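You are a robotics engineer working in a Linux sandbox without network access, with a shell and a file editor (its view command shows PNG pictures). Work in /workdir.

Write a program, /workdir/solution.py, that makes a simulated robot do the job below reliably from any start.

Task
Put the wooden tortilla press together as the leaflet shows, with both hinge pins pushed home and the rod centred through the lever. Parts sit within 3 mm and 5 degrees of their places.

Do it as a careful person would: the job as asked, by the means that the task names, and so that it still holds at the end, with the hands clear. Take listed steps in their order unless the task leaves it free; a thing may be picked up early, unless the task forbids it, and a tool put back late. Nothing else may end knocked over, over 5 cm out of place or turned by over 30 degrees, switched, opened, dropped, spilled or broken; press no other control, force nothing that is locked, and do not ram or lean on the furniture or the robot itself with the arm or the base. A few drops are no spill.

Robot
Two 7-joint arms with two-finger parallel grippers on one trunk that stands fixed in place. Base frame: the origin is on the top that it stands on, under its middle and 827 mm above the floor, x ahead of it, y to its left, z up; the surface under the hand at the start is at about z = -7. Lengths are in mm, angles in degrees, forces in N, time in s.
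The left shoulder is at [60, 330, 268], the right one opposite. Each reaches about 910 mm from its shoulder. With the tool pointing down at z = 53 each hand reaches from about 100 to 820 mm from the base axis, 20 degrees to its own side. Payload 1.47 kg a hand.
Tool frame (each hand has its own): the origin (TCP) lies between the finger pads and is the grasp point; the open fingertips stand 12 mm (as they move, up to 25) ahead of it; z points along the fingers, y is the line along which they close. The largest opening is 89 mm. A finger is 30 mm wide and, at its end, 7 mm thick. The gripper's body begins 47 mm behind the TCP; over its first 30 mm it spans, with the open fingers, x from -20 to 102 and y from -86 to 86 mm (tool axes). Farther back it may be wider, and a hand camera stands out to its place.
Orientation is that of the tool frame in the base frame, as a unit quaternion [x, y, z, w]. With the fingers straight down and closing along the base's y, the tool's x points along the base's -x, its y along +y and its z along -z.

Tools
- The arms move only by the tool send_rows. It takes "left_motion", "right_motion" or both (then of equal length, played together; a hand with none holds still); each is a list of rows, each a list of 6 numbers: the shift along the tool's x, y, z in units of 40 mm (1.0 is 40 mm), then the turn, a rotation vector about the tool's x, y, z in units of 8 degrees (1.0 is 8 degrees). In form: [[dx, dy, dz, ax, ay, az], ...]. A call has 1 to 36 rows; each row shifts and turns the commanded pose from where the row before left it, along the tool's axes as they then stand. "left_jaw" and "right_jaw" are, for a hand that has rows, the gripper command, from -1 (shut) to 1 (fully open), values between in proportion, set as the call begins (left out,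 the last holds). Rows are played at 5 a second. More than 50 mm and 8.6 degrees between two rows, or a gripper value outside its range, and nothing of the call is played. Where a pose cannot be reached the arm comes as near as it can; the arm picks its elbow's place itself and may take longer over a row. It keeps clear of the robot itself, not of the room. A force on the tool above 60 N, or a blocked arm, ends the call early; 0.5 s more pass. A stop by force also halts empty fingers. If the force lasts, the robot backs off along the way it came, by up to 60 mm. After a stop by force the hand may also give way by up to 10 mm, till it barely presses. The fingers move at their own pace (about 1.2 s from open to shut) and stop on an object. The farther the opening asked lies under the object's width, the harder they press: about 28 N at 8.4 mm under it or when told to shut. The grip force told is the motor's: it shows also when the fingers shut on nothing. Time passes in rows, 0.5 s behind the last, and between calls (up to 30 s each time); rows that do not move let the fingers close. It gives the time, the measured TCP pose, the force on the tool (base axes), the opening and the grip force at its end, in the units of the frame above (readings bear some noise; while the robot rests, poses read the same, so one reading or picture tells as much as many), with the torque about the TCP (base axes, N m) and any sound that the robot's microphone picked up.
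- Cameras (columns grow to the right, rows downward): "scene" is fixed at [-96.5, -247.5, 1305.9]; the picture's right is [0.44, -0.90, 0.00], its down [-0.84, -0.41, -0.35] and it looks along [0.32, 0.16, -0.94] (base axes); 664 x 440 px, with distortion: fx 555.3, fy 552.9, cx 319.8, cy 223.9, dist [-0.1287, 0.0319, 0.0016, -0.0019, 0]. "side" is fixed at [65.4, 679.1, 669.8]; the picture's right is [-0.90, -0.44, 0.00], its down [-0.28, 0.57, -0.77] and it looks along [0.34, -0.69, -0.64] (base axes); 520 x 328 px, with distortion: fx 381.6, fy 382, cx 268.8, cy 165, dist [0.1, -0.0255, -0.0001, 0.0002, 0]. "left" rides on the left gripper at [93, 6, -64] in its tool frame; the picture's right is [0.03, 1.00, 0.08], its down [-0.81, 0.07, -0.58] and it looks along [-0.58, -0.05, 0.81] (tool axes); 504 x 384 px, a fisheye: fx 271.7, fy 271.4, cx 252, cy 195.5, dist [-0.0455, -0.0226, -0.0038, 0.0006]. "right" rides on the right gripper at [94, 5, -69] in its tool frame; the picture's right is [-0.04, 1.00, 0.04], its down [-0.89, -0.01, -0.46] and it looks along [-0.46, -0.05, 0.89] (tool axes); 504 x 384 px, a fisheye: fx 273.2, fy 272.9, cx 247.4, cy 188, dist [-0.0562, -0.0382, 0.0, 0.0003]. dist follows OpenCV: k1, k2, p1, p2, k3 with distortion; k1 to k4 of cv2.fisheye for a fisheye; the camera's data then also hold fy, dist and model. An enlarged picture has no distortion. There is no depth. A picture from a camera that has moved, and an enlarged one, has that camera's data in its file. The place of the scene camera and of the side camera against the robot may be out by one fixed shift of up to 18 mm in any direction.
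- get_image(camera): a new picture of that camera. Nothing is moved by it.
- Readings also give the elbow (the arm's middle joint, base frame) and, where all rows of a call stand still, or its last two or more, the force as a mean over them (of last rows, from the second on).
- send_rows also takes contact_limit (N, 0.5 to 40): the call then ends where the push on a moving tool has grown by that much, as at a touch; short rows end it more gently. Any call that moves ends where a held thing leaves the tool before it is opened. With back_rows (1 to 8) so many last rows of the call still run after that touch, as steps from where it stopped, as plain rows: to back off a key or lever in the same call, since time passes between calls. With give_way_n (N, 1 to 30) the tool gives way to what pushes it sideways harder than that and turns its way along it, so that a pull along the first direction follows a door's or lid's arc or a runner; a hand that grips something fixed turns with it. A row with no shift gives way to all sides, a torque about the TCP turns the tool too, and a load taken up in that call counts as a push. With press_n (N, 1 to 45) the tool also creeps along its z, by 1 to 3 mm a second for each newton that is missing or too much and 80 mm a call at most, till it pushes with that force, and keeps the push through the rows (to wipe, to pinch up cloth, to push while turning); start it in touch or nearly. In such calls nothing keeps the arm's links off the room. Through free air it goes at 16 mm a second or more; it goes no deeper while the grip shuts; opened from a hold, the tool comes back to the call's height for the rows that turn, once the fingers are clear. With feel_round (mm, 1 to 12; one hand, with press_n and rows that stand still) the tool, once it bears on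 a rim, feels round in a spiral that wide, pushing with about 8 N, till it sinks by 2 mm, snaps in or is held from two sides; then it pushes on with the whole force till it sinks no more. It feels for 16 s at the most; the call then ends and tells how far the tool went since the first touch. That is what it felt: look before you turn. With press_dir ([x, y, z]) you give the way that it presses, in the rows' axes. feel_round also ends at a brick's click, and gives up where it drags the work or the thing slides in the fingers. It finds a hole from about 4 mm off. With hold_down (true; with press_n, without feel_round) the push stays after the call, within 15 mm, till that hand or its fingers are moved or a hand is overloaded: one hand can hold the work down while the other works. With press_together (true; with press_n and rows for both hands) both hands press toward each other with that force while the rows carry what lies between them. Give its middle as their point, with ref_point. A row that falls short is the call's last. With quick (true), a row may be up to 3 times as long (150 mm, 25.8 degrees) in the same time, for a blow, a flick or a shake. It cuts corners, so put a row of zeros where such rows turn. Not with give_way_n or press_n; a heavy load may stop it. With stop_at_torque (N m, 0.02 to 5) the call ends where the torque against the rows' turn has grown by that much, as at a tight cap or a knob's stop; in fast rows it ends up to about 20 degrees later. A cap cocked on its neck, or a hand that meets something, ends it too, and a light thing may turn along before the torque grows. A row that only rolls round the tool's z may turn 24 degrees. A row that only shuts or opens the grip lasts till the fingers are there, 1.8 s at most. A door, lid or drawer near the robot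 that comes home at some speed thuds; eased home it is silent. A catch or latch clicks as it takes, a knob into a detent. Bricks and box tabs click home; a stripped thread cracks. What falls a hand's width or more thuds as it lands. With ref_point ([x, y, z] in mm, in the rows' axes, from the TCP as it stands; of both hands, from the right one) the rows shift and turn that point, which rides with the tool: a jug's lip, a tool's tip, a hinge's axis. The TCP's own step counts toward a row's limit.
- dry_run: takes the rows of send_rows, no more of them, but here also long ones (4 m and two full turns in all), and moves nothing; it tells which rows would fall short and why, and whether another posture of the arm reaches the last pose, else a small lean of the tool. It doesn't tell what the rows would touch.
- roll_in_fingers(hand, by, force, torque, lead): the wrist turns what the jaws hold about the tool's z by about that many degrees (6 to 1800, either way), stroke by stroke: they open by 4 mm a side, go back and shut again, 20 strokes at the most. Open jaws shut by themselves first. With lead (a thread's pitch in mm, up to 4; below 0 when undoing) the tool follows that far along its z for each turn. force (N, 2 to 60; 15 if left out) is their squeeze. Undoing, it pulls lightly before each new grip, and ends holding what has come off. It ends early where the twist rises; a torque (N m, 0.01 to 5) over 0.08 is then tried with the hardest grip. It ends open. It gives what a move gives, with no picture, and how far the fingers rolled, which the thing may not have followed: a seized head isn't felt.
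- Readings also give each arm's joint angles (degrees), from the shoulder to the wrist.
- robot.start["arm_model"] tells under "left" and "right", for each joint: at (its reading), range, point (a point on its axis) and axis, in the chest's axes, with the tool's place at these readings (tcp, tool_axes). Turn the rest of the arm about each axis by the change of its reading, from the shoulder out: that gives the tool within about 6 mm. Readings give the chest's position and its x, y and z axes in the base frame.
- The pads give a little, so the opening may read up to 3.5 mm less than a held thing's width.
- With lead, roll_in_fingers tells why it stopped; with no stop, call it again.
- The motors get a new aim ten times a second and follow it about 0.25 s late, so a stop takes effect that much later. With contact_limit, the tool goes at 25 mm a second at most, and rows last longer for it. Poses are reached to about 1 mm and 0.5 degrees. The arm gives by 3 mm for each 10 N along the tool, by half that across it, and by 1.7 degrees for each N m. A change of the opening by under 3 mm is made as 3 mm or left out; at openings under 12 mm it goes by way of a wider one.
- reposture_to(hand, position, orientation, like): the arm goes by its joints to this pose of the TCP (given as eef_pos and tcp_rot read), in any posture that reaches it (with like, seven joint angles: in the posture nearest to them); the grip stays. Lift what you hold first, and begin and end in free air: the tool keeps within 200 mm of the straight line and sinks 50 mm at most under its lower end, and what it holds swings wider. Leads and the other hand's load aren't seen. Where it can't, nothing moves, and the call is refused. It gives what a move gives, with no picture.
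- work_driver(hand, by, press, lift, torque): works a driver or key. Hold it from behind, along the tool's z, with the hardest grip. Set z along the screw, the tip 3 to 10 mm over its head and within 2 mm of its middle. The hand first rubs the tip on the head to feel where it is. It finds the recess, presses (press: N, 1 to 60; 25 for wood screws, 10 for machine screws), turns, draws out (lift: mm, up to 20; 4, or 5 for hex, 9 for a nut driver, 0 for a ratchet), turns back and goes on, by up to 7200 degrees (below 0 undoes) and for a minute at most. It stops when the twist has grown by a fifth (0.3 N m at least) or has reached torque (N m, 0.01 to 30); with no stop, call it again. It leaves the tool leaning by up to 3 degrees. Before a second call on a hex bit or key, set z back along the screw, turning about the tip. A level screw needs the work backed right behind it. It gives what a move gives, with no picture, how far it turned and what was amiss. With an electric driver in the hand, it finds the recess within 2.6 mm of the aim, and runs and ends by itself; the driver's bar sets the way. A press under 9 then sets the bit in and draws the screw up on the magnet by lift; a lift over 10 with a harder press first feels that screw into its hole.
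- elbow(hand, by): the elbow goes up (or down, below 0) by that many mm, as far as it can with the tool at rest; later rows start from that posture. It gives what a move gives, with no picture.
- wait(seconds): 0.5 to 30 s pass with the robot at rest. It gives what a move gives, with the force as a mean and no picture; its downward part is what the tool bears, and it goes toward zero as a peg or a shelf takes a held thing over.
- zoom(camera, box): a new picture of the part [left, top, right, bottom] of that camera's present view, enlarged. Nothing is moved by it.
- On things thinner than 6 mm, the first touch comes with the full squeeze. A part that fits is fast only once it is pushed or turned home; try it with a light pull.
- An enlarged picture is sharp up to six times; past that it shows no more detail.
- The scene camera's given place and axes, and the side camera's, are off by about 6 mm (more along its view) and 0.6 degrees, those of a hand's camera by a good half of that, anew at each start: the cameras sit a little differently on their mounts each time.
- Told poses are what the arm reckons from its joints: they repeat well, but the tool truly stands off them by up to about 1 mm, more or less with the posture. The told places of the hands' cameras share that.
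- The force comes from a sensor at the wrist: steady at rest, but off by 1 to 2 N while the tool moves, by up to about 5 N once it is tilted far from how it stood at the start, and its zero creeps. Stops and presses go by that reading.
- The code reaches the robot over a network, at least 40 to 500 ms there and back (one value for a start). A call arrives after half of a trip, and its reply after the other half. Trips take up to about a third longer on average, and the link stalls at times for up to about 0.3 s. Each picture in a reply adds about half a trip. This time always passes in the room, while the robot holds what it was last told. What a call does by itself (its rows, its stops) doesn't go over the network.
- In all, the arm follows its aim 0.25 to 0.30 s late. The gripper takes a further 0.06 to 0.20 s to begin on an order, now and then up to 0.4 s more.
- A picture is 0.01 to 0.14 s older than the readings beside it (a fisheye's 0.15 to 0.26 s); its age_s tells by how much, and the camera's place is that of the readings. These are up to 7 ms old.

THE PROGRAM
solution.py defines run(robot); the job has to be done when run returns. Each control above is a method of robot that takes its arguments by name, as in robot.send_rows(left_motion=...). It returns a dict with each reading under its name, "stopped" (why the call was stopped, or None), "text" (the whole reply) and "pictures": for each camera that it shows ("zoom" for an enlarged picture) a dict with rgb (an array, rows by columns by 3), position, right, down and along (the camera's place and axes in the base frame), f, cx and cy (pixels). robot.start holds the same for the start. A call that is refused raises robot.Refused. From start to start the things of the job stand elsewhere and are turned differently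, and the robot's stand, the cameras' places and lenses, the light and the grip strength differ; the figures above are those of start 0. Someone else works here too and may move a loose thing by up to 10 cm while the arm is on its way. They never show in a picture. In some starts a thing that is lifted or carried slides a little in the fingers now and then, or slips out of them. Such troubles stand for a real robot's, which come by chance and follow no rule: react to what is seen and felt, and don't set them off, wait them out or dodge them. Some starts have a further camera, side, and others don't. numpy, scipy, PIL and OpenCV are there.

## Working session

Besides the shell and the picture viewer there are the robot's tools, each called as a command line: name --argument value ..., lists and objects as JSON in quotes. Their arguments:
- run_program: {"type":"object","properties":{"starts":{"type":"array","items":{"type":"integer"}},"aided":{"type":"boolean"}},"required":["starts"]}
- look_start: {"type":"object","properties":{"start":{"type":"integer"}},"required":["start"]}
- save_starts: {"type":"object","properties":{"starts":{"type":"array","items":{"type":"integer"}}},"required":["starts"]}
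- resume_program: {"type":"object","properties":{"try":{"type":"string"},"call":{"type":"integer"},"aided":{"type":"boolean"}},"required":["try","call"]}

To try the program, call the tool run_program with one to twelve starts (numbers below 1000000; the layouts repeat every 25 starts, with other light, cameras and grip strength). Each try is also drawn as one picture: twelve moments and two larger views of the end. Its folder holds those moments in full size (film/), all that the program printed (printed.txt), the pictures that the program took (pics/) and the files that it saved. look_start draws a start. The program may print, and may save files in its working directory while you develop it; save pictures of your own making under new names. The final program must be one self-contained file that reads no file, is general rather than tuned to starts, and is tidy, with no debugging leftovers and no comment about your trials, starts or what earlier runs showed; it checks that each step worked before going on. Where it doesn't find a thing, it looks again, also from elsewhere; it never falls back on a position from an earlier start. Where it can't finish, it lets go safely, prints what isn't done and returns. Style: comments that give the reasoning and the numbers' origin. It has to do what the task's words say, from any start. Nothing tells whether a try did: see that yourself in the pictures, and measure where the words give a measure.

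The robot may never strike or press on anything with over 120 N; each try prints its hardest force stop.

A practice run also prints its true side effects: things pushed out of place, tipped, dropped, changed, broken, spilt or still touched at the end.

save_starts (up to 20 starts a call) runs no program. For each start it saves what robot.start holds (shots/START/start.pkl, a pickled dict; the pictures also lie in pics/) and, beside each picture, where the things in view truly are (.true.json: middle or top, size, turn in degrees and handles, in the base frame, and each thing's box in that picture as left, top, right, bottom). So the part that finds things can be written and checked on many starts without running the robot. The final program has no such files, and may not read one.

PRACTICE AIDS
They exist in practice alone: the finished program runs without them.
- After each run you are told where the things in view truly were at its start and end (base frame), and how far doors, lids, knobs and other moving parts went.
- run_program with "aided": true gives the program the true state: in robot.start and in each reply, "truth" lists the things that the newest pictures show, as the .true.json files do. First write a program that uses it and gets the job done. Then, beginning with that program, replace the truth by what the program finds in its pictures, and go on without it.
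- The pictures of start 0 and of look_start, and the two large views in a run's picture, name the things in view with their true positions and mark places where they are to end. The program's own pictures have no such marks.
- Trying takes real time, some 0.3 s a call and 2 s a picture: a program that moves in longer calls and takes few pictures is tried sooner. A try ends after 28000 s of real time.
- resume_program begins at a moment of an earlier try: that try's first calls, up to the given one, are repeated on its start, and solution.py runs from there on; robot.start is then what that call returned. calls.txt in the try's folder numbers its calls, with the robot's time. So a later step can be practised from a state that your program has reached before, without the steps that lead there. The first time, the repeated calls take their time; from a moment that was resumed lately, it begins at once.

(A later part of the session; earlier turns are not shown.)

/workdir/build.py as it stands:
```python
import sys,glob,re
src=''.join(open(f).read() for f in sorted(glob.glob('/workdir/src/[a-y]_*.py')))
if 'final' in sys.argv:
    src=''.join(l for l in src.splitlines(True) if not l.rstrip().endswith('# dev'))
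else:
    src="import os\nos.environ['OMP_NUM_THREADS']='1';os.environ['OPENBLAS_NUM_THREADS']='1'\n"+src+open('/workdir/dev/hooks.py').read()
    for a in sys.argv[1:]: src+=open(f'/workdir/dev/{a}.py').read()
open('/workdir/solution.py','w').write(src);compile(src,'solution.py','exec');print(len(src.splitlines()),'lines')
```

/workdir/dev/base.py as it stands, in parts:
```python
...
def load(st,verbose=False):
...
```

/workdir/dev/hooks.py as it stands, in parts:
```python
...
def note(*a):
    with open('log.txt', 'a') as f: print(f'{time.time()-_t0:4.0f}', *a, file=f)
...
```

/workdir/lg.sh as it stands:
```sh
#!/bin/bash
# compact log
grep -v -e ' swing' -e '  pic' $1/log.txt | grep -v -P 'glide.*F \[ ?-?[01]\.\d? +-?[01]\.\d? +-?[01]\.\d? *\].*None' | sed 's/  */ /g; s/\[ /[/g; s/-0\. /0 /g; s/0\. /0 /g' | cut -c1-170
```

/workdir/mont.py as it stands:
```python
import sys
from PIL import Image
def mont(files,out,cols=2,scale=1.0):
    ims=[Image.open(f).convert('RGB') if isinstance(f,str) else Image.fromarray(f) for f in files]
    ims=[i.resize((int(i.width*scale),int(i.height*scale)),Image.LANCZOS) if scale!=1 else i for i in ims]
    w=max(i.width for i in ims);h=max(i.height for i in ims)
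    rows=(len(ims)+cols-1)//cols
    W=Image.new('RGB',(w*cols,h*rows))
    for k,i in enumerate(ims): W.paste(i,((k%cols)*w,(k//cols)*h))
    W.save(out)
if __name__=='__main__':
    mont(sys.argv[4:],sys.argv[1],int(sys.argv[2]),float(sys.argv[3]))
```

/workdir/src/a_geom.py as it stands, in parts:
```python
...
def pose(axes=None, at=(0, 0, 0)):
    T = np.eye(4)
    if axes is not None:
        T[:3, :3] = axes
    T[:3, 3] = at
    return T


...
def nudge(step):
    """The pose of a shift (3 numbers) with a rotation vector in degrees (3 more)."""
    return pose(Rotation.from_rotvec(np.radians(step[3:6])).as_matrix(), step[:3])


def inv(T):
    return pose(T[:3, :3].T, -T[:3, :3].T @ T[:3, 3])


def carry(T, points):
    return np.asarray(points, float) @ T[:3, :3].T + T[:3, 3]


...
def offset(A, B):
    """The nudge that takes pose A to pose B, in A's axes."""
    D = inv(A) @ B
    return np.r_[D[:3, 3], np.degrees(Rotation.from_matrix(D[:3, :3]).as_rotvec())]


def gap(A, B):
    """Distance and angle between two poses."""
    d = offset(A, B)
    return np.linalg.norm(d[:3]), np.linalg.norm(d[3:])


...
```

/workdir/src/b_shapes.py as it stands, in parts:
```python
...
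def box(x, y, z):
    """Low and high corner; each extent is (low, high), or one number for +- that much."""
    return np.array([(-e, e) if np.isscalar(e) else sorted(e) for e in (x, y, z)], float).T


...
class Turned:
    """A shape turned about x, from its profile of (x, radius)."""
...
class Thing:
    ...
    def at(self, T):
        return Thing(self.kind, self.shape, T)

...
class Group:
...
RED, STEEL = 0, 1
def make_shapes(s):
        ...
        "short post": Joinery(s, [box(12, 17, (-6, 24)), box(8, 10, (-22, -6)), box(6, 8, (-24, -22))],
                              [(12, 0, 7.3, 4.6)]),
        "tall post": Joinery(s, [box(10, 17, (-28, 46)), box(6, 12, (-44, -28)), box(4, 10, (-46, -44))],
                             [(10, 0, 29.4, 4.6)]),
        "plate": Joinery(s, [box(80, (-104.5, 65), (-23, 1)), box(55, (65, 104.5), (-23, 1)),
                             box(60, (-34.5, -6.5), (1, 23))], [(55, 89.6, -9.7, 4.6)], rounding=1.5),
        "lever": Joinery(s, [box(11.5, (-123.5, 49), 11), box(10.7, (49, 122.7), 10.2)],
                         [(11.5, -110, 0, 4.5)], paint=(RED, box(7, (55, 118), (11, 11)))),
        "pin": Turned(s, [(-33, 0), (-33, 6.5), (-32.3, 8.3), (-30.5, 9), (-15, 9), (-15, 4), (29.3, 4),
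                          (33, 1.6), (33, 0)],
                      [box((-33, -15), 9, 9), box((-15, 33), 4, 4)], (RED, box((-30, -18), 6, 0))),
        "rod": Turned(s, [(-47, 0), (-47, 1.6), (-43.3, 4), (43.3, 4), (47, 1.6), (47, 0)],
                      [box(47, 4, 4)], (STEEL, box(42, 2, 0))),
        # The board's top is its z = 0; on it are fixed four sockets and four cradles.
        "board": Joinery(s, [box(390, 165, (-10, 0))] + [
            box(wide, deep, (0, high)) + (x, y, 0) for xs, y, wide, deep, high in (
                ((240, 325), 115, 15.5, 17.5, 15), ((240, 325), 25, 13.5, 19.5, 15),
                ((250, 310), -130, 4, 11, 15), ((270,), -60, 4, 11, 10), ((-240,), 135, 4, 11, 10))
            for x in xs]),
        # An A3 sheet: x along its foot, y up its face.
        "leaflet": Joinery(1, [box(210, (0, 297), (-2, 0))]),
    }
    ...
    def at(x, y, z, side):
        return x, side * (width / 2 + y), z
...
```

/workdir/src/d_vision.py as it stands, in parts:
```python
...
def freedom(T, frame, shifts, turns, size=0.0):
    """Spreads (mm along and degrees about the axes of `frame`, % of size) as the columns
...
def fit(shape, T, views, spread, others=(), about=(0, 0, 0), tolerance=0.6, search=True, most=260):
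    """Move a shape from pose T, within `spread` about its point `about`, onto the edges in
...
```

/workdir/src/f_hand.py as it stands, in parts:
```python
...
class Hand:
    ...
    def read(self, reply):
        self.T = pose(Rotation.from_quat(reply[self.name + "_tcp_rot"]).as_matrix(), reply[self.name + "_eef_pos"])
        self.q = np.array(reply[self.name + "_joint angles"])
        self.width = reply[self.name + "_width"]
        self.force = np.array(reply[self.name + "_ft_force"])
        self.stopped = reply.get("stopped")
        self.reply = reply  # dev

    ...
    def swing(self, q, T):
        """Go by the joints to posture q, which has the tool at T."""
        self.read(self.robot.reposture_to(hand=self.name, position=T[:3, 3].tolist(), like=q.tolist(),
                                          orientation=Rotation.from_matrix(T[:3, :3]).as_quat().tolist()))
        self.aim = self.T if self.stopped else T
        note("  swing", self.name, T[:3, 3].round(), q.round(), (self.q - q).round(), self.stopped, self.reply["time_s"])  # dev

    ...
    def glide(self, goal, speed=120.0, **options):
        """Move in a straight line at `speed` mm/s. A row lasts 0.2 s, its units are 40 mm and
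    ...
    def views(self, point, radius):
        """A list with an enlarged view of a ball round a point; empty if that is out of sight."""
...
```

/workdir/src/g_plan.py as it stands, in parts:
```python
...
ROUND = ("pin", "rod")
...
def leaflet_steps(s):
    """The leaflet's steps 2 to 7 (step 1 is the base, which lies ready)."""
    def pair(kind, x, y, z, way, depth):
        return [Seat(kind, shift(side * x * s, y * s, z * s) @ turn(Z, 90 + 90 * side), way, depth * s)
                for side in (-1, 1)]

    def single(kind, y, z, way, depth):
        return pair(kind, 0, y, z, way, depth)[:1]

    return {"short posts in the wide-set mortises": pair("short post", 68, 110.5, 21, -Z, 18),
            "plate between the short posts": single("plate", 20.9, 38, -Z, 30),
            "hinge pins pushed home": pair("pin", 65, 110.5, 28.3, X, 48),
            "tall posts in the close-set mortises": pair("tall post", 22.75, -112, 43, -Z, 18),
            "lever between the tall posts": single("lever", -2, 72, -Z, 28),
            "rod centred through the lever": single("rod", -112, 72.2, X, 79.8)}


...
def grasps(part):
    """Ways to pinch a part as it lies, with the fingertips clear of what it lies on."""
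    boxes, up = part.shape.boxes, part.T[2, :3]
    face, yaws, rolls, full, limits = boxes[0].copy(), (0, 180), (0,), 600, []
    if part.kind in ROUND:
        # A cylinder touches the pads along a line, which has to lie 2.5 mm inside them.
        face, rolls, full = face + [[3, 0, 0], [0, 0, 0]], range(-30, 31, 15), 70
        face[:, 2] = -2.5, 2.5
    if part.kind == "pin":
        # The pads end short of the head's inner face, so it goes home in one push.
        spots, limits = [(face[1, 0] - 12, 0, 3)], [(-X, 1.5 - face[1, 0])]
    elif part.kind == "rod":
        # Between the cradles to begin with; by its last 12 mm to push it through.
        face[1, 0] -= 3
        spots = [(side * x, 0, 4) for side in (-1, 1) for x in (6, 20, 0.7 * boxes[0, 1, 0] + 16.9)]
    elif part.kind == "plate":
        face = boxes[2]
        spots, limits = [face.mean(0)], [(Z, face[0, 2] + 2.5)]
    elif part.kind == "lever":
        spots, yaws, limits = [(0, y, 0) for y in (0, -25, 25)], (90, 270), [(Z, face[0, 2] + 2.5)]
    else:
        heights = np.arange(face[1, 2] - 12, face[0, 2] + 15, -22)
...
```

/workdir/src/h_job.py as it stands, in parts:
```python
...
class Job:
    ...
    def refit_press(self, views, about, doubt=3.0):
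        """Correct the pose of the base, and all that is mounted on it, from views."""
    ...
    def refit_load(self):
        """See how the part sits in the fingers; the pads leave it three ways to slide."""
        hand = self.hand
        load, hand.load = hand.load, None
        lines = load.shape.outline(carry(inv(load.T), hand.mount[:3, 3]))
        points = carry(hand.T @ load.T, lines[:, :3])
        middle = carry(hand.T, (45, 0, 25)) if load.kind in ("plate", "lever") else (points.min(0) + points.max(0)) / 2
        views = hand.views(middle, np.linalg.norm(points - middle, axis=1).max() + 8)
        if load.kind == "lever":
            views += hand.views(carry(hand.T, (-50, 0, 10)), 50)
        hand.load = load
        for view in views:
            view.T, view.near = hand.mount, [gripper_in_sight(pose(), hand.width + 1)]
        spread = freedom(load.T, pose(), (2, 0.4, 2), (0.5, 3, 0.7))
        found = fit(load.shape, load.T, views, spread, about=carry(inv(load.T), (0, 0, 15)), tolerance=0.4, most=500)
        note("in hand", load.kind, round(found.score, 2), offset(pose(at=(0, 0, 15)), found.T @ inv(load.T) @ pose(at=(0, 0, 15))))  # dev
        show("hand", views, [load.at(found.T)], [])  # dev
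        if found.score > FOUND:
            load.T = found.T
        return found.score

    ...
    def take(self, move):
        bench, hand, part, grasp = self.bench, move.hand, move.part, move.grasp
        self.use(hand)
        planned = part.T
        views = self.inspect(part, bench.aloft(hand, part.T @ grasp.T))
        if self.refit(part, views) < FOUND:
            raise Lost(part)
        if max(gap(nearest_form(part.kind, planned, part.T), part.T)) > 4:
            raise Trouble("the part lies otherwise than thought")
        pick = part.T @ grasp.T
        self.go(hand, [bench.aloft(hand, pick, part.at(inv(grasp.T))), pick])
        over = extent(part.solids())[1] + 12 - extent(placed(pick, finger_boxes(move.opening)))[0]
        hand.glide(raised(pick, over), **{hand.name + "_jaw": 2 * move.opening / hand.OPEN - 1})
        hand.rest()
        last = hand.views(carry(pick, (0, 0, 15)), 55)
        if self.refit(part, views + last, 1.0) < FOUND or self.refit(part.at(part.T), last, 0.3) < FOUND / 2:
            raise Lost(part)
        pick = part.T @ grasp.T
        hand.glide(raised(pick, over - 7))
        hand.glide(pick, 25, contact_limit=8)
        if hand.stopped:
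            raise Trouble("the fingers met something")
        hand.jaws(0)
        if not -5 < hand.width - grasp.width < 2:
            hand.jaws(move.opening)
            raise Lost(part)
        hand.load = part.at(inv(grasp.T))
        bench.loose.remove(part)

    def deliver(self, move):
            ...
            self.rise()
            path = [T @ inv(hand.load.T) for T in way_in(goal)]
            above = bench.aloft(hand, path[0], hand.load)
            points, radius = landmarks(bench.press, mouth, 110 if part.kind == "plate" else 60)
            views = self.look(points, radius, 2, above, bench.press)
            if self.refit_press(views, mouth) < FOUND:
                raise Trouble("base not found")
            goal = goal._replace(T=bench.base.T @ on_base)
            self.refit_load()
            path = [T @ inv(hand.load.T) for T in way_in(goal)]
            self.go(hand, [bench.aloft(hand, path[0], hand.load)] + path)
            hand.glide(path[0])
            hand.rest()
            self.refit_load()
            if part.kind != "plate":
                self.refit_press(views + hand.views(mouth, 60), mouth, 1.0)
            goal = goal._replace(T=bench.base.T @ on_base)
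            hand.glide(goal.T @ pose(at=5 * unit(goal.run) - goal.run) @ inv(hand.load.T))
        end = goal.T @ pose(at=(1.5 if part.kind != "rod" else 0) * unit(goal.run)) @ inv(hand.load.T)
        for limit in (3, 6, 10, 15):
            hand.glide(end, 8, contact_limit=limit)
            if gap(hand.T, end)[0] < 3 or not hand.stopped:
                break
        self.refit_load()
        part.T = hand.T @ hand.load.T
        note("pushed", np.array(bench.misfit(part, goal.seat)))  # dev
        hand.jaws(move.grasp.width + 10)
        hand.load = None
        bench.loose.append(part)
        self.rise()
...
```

View /workdir/v/a.png

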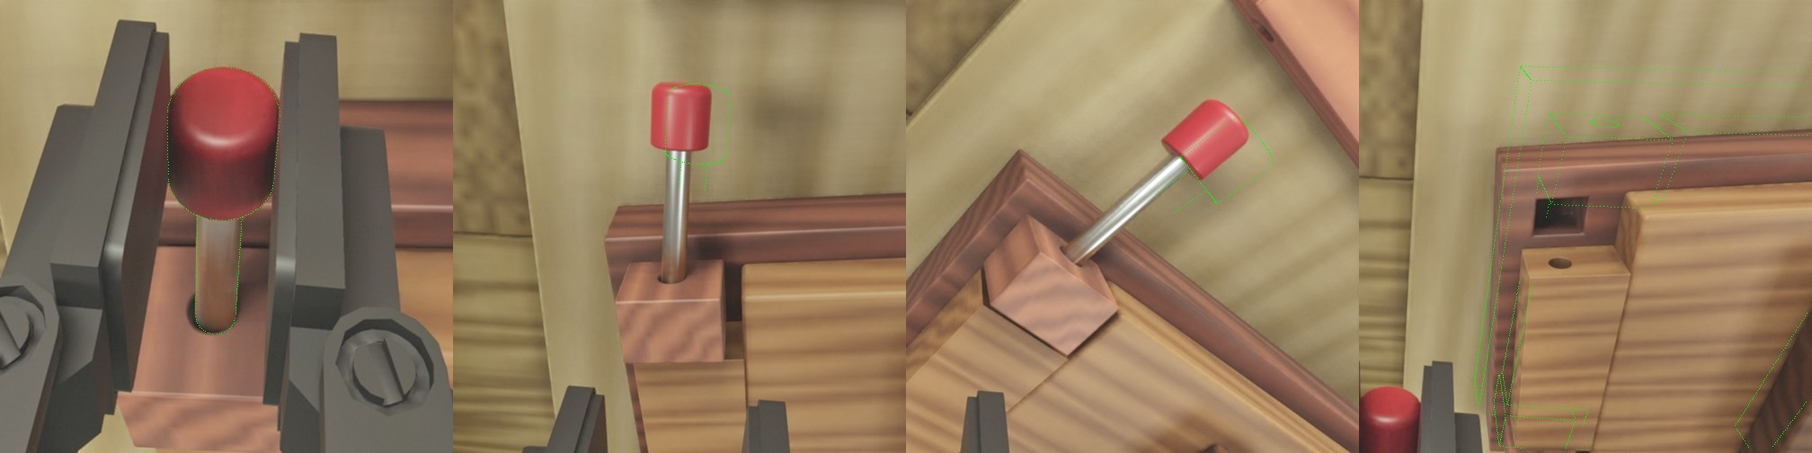

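```bash
cd /workdir && python - <<'E'
s=open('src/b_shapes.py').read()
a=s.index('        "pin": Turned');b=s.index('        # The board')
s=s[:a]+'''        "pin": Turned(s, [(-32.8, 0), (-32.8, 5.9), (-31.9, 8), (-29.8, 8.85), (-15.6, 8.85), (-15.6, 3.92),
                          (29.8, 3.92), (32.8, 1.8), (32.8, 0)],
                      [box((-32.8, -15.6), 9, 9), box((-15.6, 32.8), 4, 4)], (RED, box((-30, -18), 6, 0))),
        "rod": Turned(s, [(-47, 0), (-47, 1.8), (-44, 3.92), (44, 3.92), (47, 1.8), (47, 0)],
                      [box(47, 4, 4)], (STEEL, box(42, 2, 0))),
'''+s[b:]
open('src/b_shapes.py','w').write(s)
s=open('src/g_plan.py').read()
s=s.replace('pair("pin", 65, 110.5, 28.3, X, 48)','pair("pin", 64.4, 110.5, 28.3, X, 48.4)')
open('src/g_plan.py','w').write(s)
s=open('src/h_job.py').read()
a=s.index("        spread = freedom(load.T, pose(), (2, 0.4, 2)");b=s.index("        note(\"in hand\"")
s=s[:a]+'''        # One view tells distance poorly, so the pose from the grasp stands unless the part has slid.
        found = fit(load.shape, load.T, views, freedom(load.T, pose(), (2, 0.4, 2), (0.5, 3, 0.7), 4),
                    about=carry(inv(load.T), (0, 0, 15)), tolerance=0.4, most=500)
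        note("in hand free", round(found.score, 2), round(found.size, 3), offset(pose(at=(0, 0, 15)), found.T @ inv(load.T) @ pose(at=(0, 0, 15))))  # dev
        found = fit(load.shape, load.T, views, freedom(load.T, pose(), (0.3, 0.2, 0.3), 0.15, 2),
                    about=carry(inv(load.T), (0, 0, 15)), tolerance=0.5, most=200)
'''+s[b:]
s=s.replace("            self.refit_load()\n            path =","            path =")
s=s.replace("        hand.load = part.at(inv(grasp.T))\n","        hand.load = part.at(nudge(offset(hand.T, pick) * [1, 0, 1, 0, 1, 0]) @ inv(grasp.T))\n")
s=s.replace('''        for limit in (3, 6, 10, 15):
            hand.glide(end, 8, contact_limit=limit)
''','''        if part.kind in ROUND:
            a = hand.aim
            for k in range(1, 9):
                hand.glide(a @ nudge(offset(a, end) * k * 2.5 / gap(a, end)[0]), 6)
                if np.linalg.norm(hand.force) > 5:
                    self.refit_press(hand.views(mouth, 40), mouth, 1.0)
                    raise SystemExit
        for limit in (4, 6, 10, 15):
            hand.glide(end, 8, contact_limit=limit)
''')
open('src/h_job.py','w').write(s)
s=open('src/f_hand.py').read()
s=s.replace('''        """Go by the joints to posture q, which has the tool at T."""
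''','''        """Go by the joints to posture q, which has the tool at T."""
        note("  swing", self.name, T[:3, 3].round(), q.round(), "from", self.q.round(), self.reply["time_s"])  # dev
''')
import re
s=re.sub(r'        note\("  swing", self.name, T\[:3, 3\].round\(\), q.round\(\), \(self.q.*\n','',s)
open('src/f_hand.py','w').write(s)
E
python build.py aided
```

```text
1274 lines
```

run_program --starts '[10,0,7]' --aided true

```text
start 10: the program crashed; ended at 110 s after 81 calls; force stops 0; side effects: none; picture: runs/015_start10/film.png
truly, at the start (base frame, mm): press base middle [340.0, 3.0, 23.0], turned -96.0 degrees; short hinge post middle [353.0, -299.0, 32.0], turned 140.0 degrees; tall lever post middle [201.0, -200.0, 54.0], turned -137.0 degrees; hinge pin middle [461.0, 334.0, 15.0], turned -149.0 degrees; short hinge post middle [501.0, -380.0, 32.0], turned -112.0 degrees; tall lever post middle [435.0, -338.0, 54.0], turned -35.0 degrees; hinge pin middle [509.0, -153.0, 15.0], turned -93.0 degrees; pressing plate middle [301.0, 225.0, 31.0], turned -6.0 degrees; press lever middle [352.0, -149.0, 19.0], turned 90.0 degrees; lever rod middle [233.0, -299.0, 22.0], turned 92.0 degrees; tortilla press board middle [349.0, -16.0, 11.0], turned -88.0 degrees; tortilla press leaflet middle [713.0, 22.0, 131.0], turned -85.0 degrees
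truly, at the end (base frame, mm): press base middle [340.0, 3.0, 23.0], turned -96.0 degrees; short hinge post middle [456.0, 59.0, 44.0], turned 84.0 degrees; tall lever post middle [201.0, -200.0, 54.0], turned -137.0 degrees; hinge pin middle [460.0, 335.0, 15.0], turned -150.0 degrees; short hinge post middle [442.0, -75.0, 44.0], turned -96.0 degrees; tall lever post middle [435.0, -338.0, 54.0], turned -35.0 degrees; hinge pin middle [511.0, -153.0, 15.0], turned -92.0 degrees; pressing plate middle [301.0, 225.0, 31.0], turned -6.0 degrees; press lever middle [352.0, -149.0, 19.0], turned 90.0 degrees; lever rod middle [233.0, -299.0, 22.0], turned 92.0 degrees; tortilla press board middle [349.0, -16.0, 11.0], turned -88.0 degrees
crash, see log

start 0: the program crashed; ended at 123 s after 103 calls; force stops 0; side effects: none; picture: runs/015_start0/film.png
truly, at the start (base frame, mm): press base middle [342.0, 4.0, 18.0], turned -93.0 degrees; short hinge post middle [293.0, -333.0, 27.0], turned -133.0 degrees; tall lever post middle [190.0, -150.0, 49.0], turned -149.0 degrees; hinge pin middle [373.0, 351.0, 10.0], turned -23.0 degrees; short hinge post middle [511.0, -56.0, 27.0], turned 40.0 degrees; tall lever post middle [433.0, -362.0, 49.0], turned 95.0 degrees; hinge pin middle [425.0, -227.0, 10.0], turned -131.0 degrees; pressing plate middle [290.0, 215.0, 26.0], turned 83.0 degrees; press lever middle [340.0, -137.0, 14.0], turned 88.0 degrees; lever rod middle [211.0, -267.0, 17.0], turned 87.0 degrees; tortilla press board middle [352.0, 3.0, 6.0], turned -93.0 degrees; tortilla press leaflet middle [689.0, -62.0, 126.0], turned -98.0 degrees
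truly, at the end (base frame, mm): press base middle [343.0, 4.0, 18.0], turned -93.0 degrees; short hinge post middle [293.0, -333.0, 27.0], turned -133.0 degrees; tall lever post middle [190.0, -150.0, 49.0], turned -149.0 degrees; hinge pin middle [373.0, 351.0, 10.0], turned -23.0 degrees; short hinge post middle [425.0, -65.0, 50.0], turned -99.0 degrees; tall lever post middle [433.0, -362.0, 49.0], turned 95.0 degrees; hinge pin middle [425.0, -227.0, 10.0], turned -131.0 degrees; pressing plate middle [290.0, 215.0, 26.0], turned 83.0 degrees; press lever middle [340.0, -137.0, 14.0], turned 88.0 degrees; lever rod middle [211.0, -267.0, 17.0], turned 87.0 degrees; tortilla press leaflet middle [689.0, -62.0, 126.0], turned -98.0 degrees; tortilla press board middle [352.0, 3.0, 6.0], turned -93.0 degrees
crash, see log

start 7: the program crashed; ended at 242 s after 170 calls; force stops 0; side effects: wp pin0 is still touched; picture: runs/015_start7/film.png
truly, at the start (base frame, mm): press base middle [335.0, -31.0, 19.0], turned -95.0 degrees; short hinge post middle [492.0, -119.0, 28.0], turned 0.0 degrees; tall lever post middle [495.0, -45.0, 49.0], turned -171.0 degrees; hinge pin middle [441.0, 95.0, 11.0], turned 117.0 degrees; short hinge post middle [493.0, -197.0, 28.0], turned 174.0 degrees; tall lever post middle [390.0, -359.0, 49.0], turned -103.0 degrees; hinge pin middle [250.0, -250.0, 11.0], turned 106.0 degrees; pressing plate middle [290.0, 158.0, 27.0], turned -99.0 degrees; press lever middle [342.0, -182.0, 15.0], turned 78.0 degrees; lever rod middle [194.0, -298.0, 18.0], turned -95.0 degrees; tortilla press board middle [345.0, -32.0, 6.0], turned -95.0 degrees; tortilla press leaflet middle [702.0, -104.0, 126.0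], turned -106.0 degrees
truly, at the end (base frame, mm): press base middle [336.0, -30.0, 19.0], turned -95.0 degrees; short hinge post middle [440.0, -105.0, 40.0], turned 85.0 degrees; tall lever post middle [495.0, -45.0, 49.0], turned -171.0 degrees; hinge pin middle [436.0, -144.0, 47.0], turned -95.0 degrees; short hinge post middle [450.0, 29.0, 39.0], turned -95.0 degrees; tall lever post middle [390.0, -359.0, 49.0], turned -103.0 degrees; hinge pin middle [250.0, -250.0, 11.0], turned 106.0 degrees; pressing plate middle [356.0, -30.0, 56.0], turned -95.0 degrees; press lever middle [342.0, -182.0, 15.0], turned 78.0 degrees; lever rod middle [194.0, -298.0, 18.0], turned -95.0 degrees; tortilla press board middle [345.0, -32.0, 6.0], turned -95.0 degrees; tortilla press leaflet middle [702.0, -104.0, 126.0], turned -106.0 degrees
crash, see log
```

```bash
cd /workdir && for s in 10 0 7; do echo == $s; grep -e 'in hand' -e seen runs/015_start$s/log.txt | head -9 | sed 's/  */ /g'; grep '  swing' runs/015_start$s/log.txt | tail -1; ./lg.sh runs/015_start$s | grep -v 'refit.* [13] 0.[6-9]' | sed -n '/MOVE pin/,/Traceback/p' | head -70; tail -2 runs/015_start$s/log.txt; done
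```

```text
== 10
 63 in hand free 0.78 1.003 [ 0.28 0.07 0.22 0.08 1. -0. ]
 63 in hand short post 0.81 [ 0.21 0.05 0.22 0.02 0.03 -0. ]
 77 in hand free 0.72 1.003 [ 0.04 -0.03 -0.04 0.06 0.89 -0.16]
 77 in hand short post 0.74 [ 0.04 0.01 0.04 0.02 0.02 -0.01]
 88 seen short post [0.16 0.92 0.73]
 140 in hand free 0.78 0.998 [0.18 0.03 0.27 0.04 0.26 0.07]
 140 in hand short post 0.86 [0.13 0.04 0.16 0. 0. 0. ]
 154 in hand free 0.68 0.997 [ 0.07 -0.04 0.15 0.08 0.3 -0.23]
 154 in hand short post 0.69 [ 0.08 -0.05 0.09 0.01 0.02 -0.02]
 171   swing right [178. 184. 214.] [ 85.  12.   0. 107. -22.  64. 101.] from [64. 28.  1. 79. -1. 73. 71.] 109.5
Refused: it found no way there; nothing moved

== 0
 61 in hand free 0.81 0.987 [0.28 0.11 0.92 0. 0.82 0.21]
 61 in hand short post 0.76 [ 0.29 0.13 0.39 -0. -0.01 0.02]
 82 in hand free 0.75 0.99 [ 0.02 0.05 0.44 -0.07 0.9 0.07]
 82 in hand short post 0.75 [ 0.07 0.06 0.12 -0. 0.03 0.01]
 92 seen short post [20.79 0.49 0.17]
 148 in hand free 0.56 1.004 [ 1.61 0.16 2.01 -0.1 -0.08 0.12]
 148 in hand short post 0.23 [ 0.02 0.04 0.03 -0.01 0. 0. ]
 168 in hand free 0.28 1.041 [ 1.73 -0.22 0.4 -0.18 1.14 0.06]
 168 in hand short post 0.35 [ 0.05 0.04 0.07 0. 0. -0. ]
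 194   swing left [521. -72. 157.] [  23.   54.   30.   51.  -12.   95. -143.] from [  32.   18.   17.  107.   -6.   56. -138.] 118.5
<run_path>.Trouble: too many attempts

== 7
 68 in hand free 0.72 1.01 [ 0.05 0.06 -0.17 -0.02 0.75 0.18]
 68 in hand short post 0.8 [ 0.08 0.03 0.06 -0.01 -0.02 0.01]
 94 in hand free 0.73 1.014 [ 0.27 0.06 -0.06 -0.12 -0.38 0.04]
 94 in hand short post 0.73 [ 0.1 0.04 0.07 -0.01 -0.03 0.01]
 106 seen short post [0.71 0.72 0.68]
 162 in hand free 0.84 1.008 [0.2 0.11 0.12 0. 0.16 0.02]
 162 in hand short post 0.85 [0.13 0.08 0.13 0. 0.02 0.01]
 177 in hand free 0.72 1.012 [ 0.36 0.03 0.05 -0.03 -0.4 0.12]
 177 in hand short post 0.72 [ 0.19 0.02 0.18 -0.01 -0.03 0.01]
 351   swing right [ 432. -191.  157.] [ 20.  -8.   0. 139.   0.  50. -65.] from [ 36. -18.   1. 148.   0.  50. -49.] 226.8
 302 MOVE pin right 2.47 [427.32 121.86 33.03] lean 6 0 [-32.28 0 18.76] [1. 0 -0.] 33.86153846153846
 317 refit pin 2 0.78 [-0.84 0.94 0.08 0.01 0.76 -0.09]
 329 jaws 0 17.2 27.4 [-0.6 0 0.7] 214.1
 350 refit press 2 0.84 [-0.05 0.36 -0.42 0 0 -0.18]
 359 in hand free 0.84 1.01 [0.17 0.16 0.14 -0.02 0.43 -0.64]
 359 in hand pin 0.85 [0.11 -0.09 0.09 0 0 -0.12]
 370 glide [2.5 0 0 0 0 0 ] err [-1.4 0.64 -0.49 0.01 -0.03 0.03] F [-0.2 -3.3 1.6] w 17.2 None 238.8
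 374 glide [2.5 0 0 0 0 0 ] err [-2.31 0.5 -0.99 0.01 -0.03 0.19] F [-0.3 -4.5 1.7] w 17.2 None 240.2
 377 glide [2.5 0 0 0 0 0 ] err [-2.89 0.64 -0.59 0 -0.2 0.19] F [0 -5.3 1.5] w 17.2 None 241.5
 378 refit press 1 0.58 [-1.77 0.36 0.1 0 0 0.14]
 378 Traceback (most recent call last):
SystemExit
```

```bash
cd /workdir && sed -n '/in hand pin/,/Traceback/p' runs/015_start7/log.txt | grep glide | sed 's/  */ /g'; echo; sed -n '/jaws 0/,/seen/p' runs/015_start0/log.txt | grep -v -e pic -e swing | head -18| sed 's/  */ /g'; cd runs;  python - <<'E'
import sys,glob;sys.path.insert(0,'/workdir')
from mont import mont
import numpy as np
from PIL import Image
ims=[]
for f in sorted(glob.glob('015_start7/f*.jpg'))[-3:]+sorted(glob.glob('015_start0/f*.jpg'))[4:9]:
    a=np.array(Image.open(f));ims.append(a[:,-504:])
mont(ims,'/workdir/v/a.png',4,.9)
E
```

```text
 363 glide [ 4.8 0.2 -0. -0. -0. 0.1] err [ 0.21 -0.16 -0.48 0.01 -0.03 -0.05] F [ 0.2 -0.3 0.1] w 17.2 None 234.8
 365 glide [ 2.5 -0. 0. -0. 0. -0. ] err [-0.65 0.3 -0.29 0.01 -0.03 0.03] F [-0.1 -0.1 0.3] w 17.2 None 236.1
 367 glide [ 2.5 -0. 0. -0. 0. 0. ] err [ 0.16 0.22 -0.38 0.01 -0.03 -0.05] F [0.1 0. 0.6] w 17.2 None 237.4
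 370 glide [ 2.5 -0. 0. -0. 0. 0. ] err [-1.4 0.64 -0.49 0.01 -0.03 0.03] F [-0.2 -3.3 1.6] w 17.2 None 238.8
 374 glide [ 2.5 -0. 0. -0. 0. -0. ] err [-2.31 0.5 -0.99 0.01 -0.03 0.19] F [-0.3 -4.5 1.7] w 17.2 None 240.2
 377 glide [ 2.5 -0. 0. -0. 0. -0. ] err [-2.89 0.64 -0.59 0. -0.2 0.19] F [ 0. -5.3 1.5] w 17.2 None 241.5

 31 jaws 0 23.6 27.9 [-0.5 0.1 0.2] 24.0
 34 glide [ 0.1 0.2 -122.4 -0.1 -0.2 0.2] err [-0.52 0.46 0.91 -0.05 -0.1 -0. ] F [-0.3 0. -0.6] w 23.6 None 25.9
 52 refit press 2 0.87 [ 0.17 0.73 -0.5 0. 0. 0.12]
 58 glide [ 0.4 0. 87.9 0. 0. 0. ] err [-0.31 -0.18 -0.26 0.11 0.11 -0.13] F [-0.7 0.1 0. ] w 23.6 None 37.6
 61 in hand free 0.81 0.987 [0.28 0.11 0.92 0. 0.82 0.21]
 61 in hand short post 0.76 [ 0.29 0.13 0.39 -0. -0.01 0.02]
 64 refit press 3 0.88 [ 0.04 0.03 -0.16 0. 0. -0.04]
 66 glide [-0.3 -0.2 4.8 0. 0. 0. ] err [ 0.38 0.24 0.07 -0. 0.11 -0.14] F [-0.5 0.1 0. ] w 23.6 None 40.3
 69 glide [ 0.1 0. 22.3 0. 0. 0. ] err [ 0.08 -0.05 -22.15 -0. 0.11 -0.14] F [-0.4 0.1 0.6] w 23.6 d): the force on the tool changed by as much 41.5
 72 glide [ 0.1 0. 22.1 0. 0. 0. ] err [ 0.07 -0.25 -22.15 -0. 0.11 -0.14] F [-0.3 0.4 1.1] w 23.6 d): the force on the tool changed by as much 42.9
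 75 glide [ 0.1 0. 22.1 0. 0. 0. ] err [ -0.36 -0.72 -22.14 -0. 0.11 -0.14] F [-0.4 0.1 1.1] w 23.6 d): the force on the tool changed by as much 44.6
 81 glide [ 0.1 0. 22.1 0. 0. 0. ] err [ -0.24 -0.43 -22.05 0.11 0.11 -0.14] F [-0.7 0. 0.5] w 23.6 d): the force on the tool changed by as much 46.7
 82 in hand free 0.75 0.99 [ 0.02 0.05 0.44 -0.07 0.9 0.07]
 82 in hand short post 0.75 [ 0.07 0.06 0.12 -0. 0.03 0.01]
 82 pushed [20.42 0.42 0.22]
 84 jaws 33.8 34.1 0.1 [-0.8 -0.1 0. ] 48.2
 85 glide [ -0.4 -0.5 -68.4 -0. 0.1 -0.1] err [ 0.4 -0.12 0.25 0.11 -0. -0. ] F [-0.4 -0.2 0.1] w 34.1 None 49.5
 92 refit press 2 0.81 [ 0.26 0.01 -0.37 0. 0. 0.16]
```

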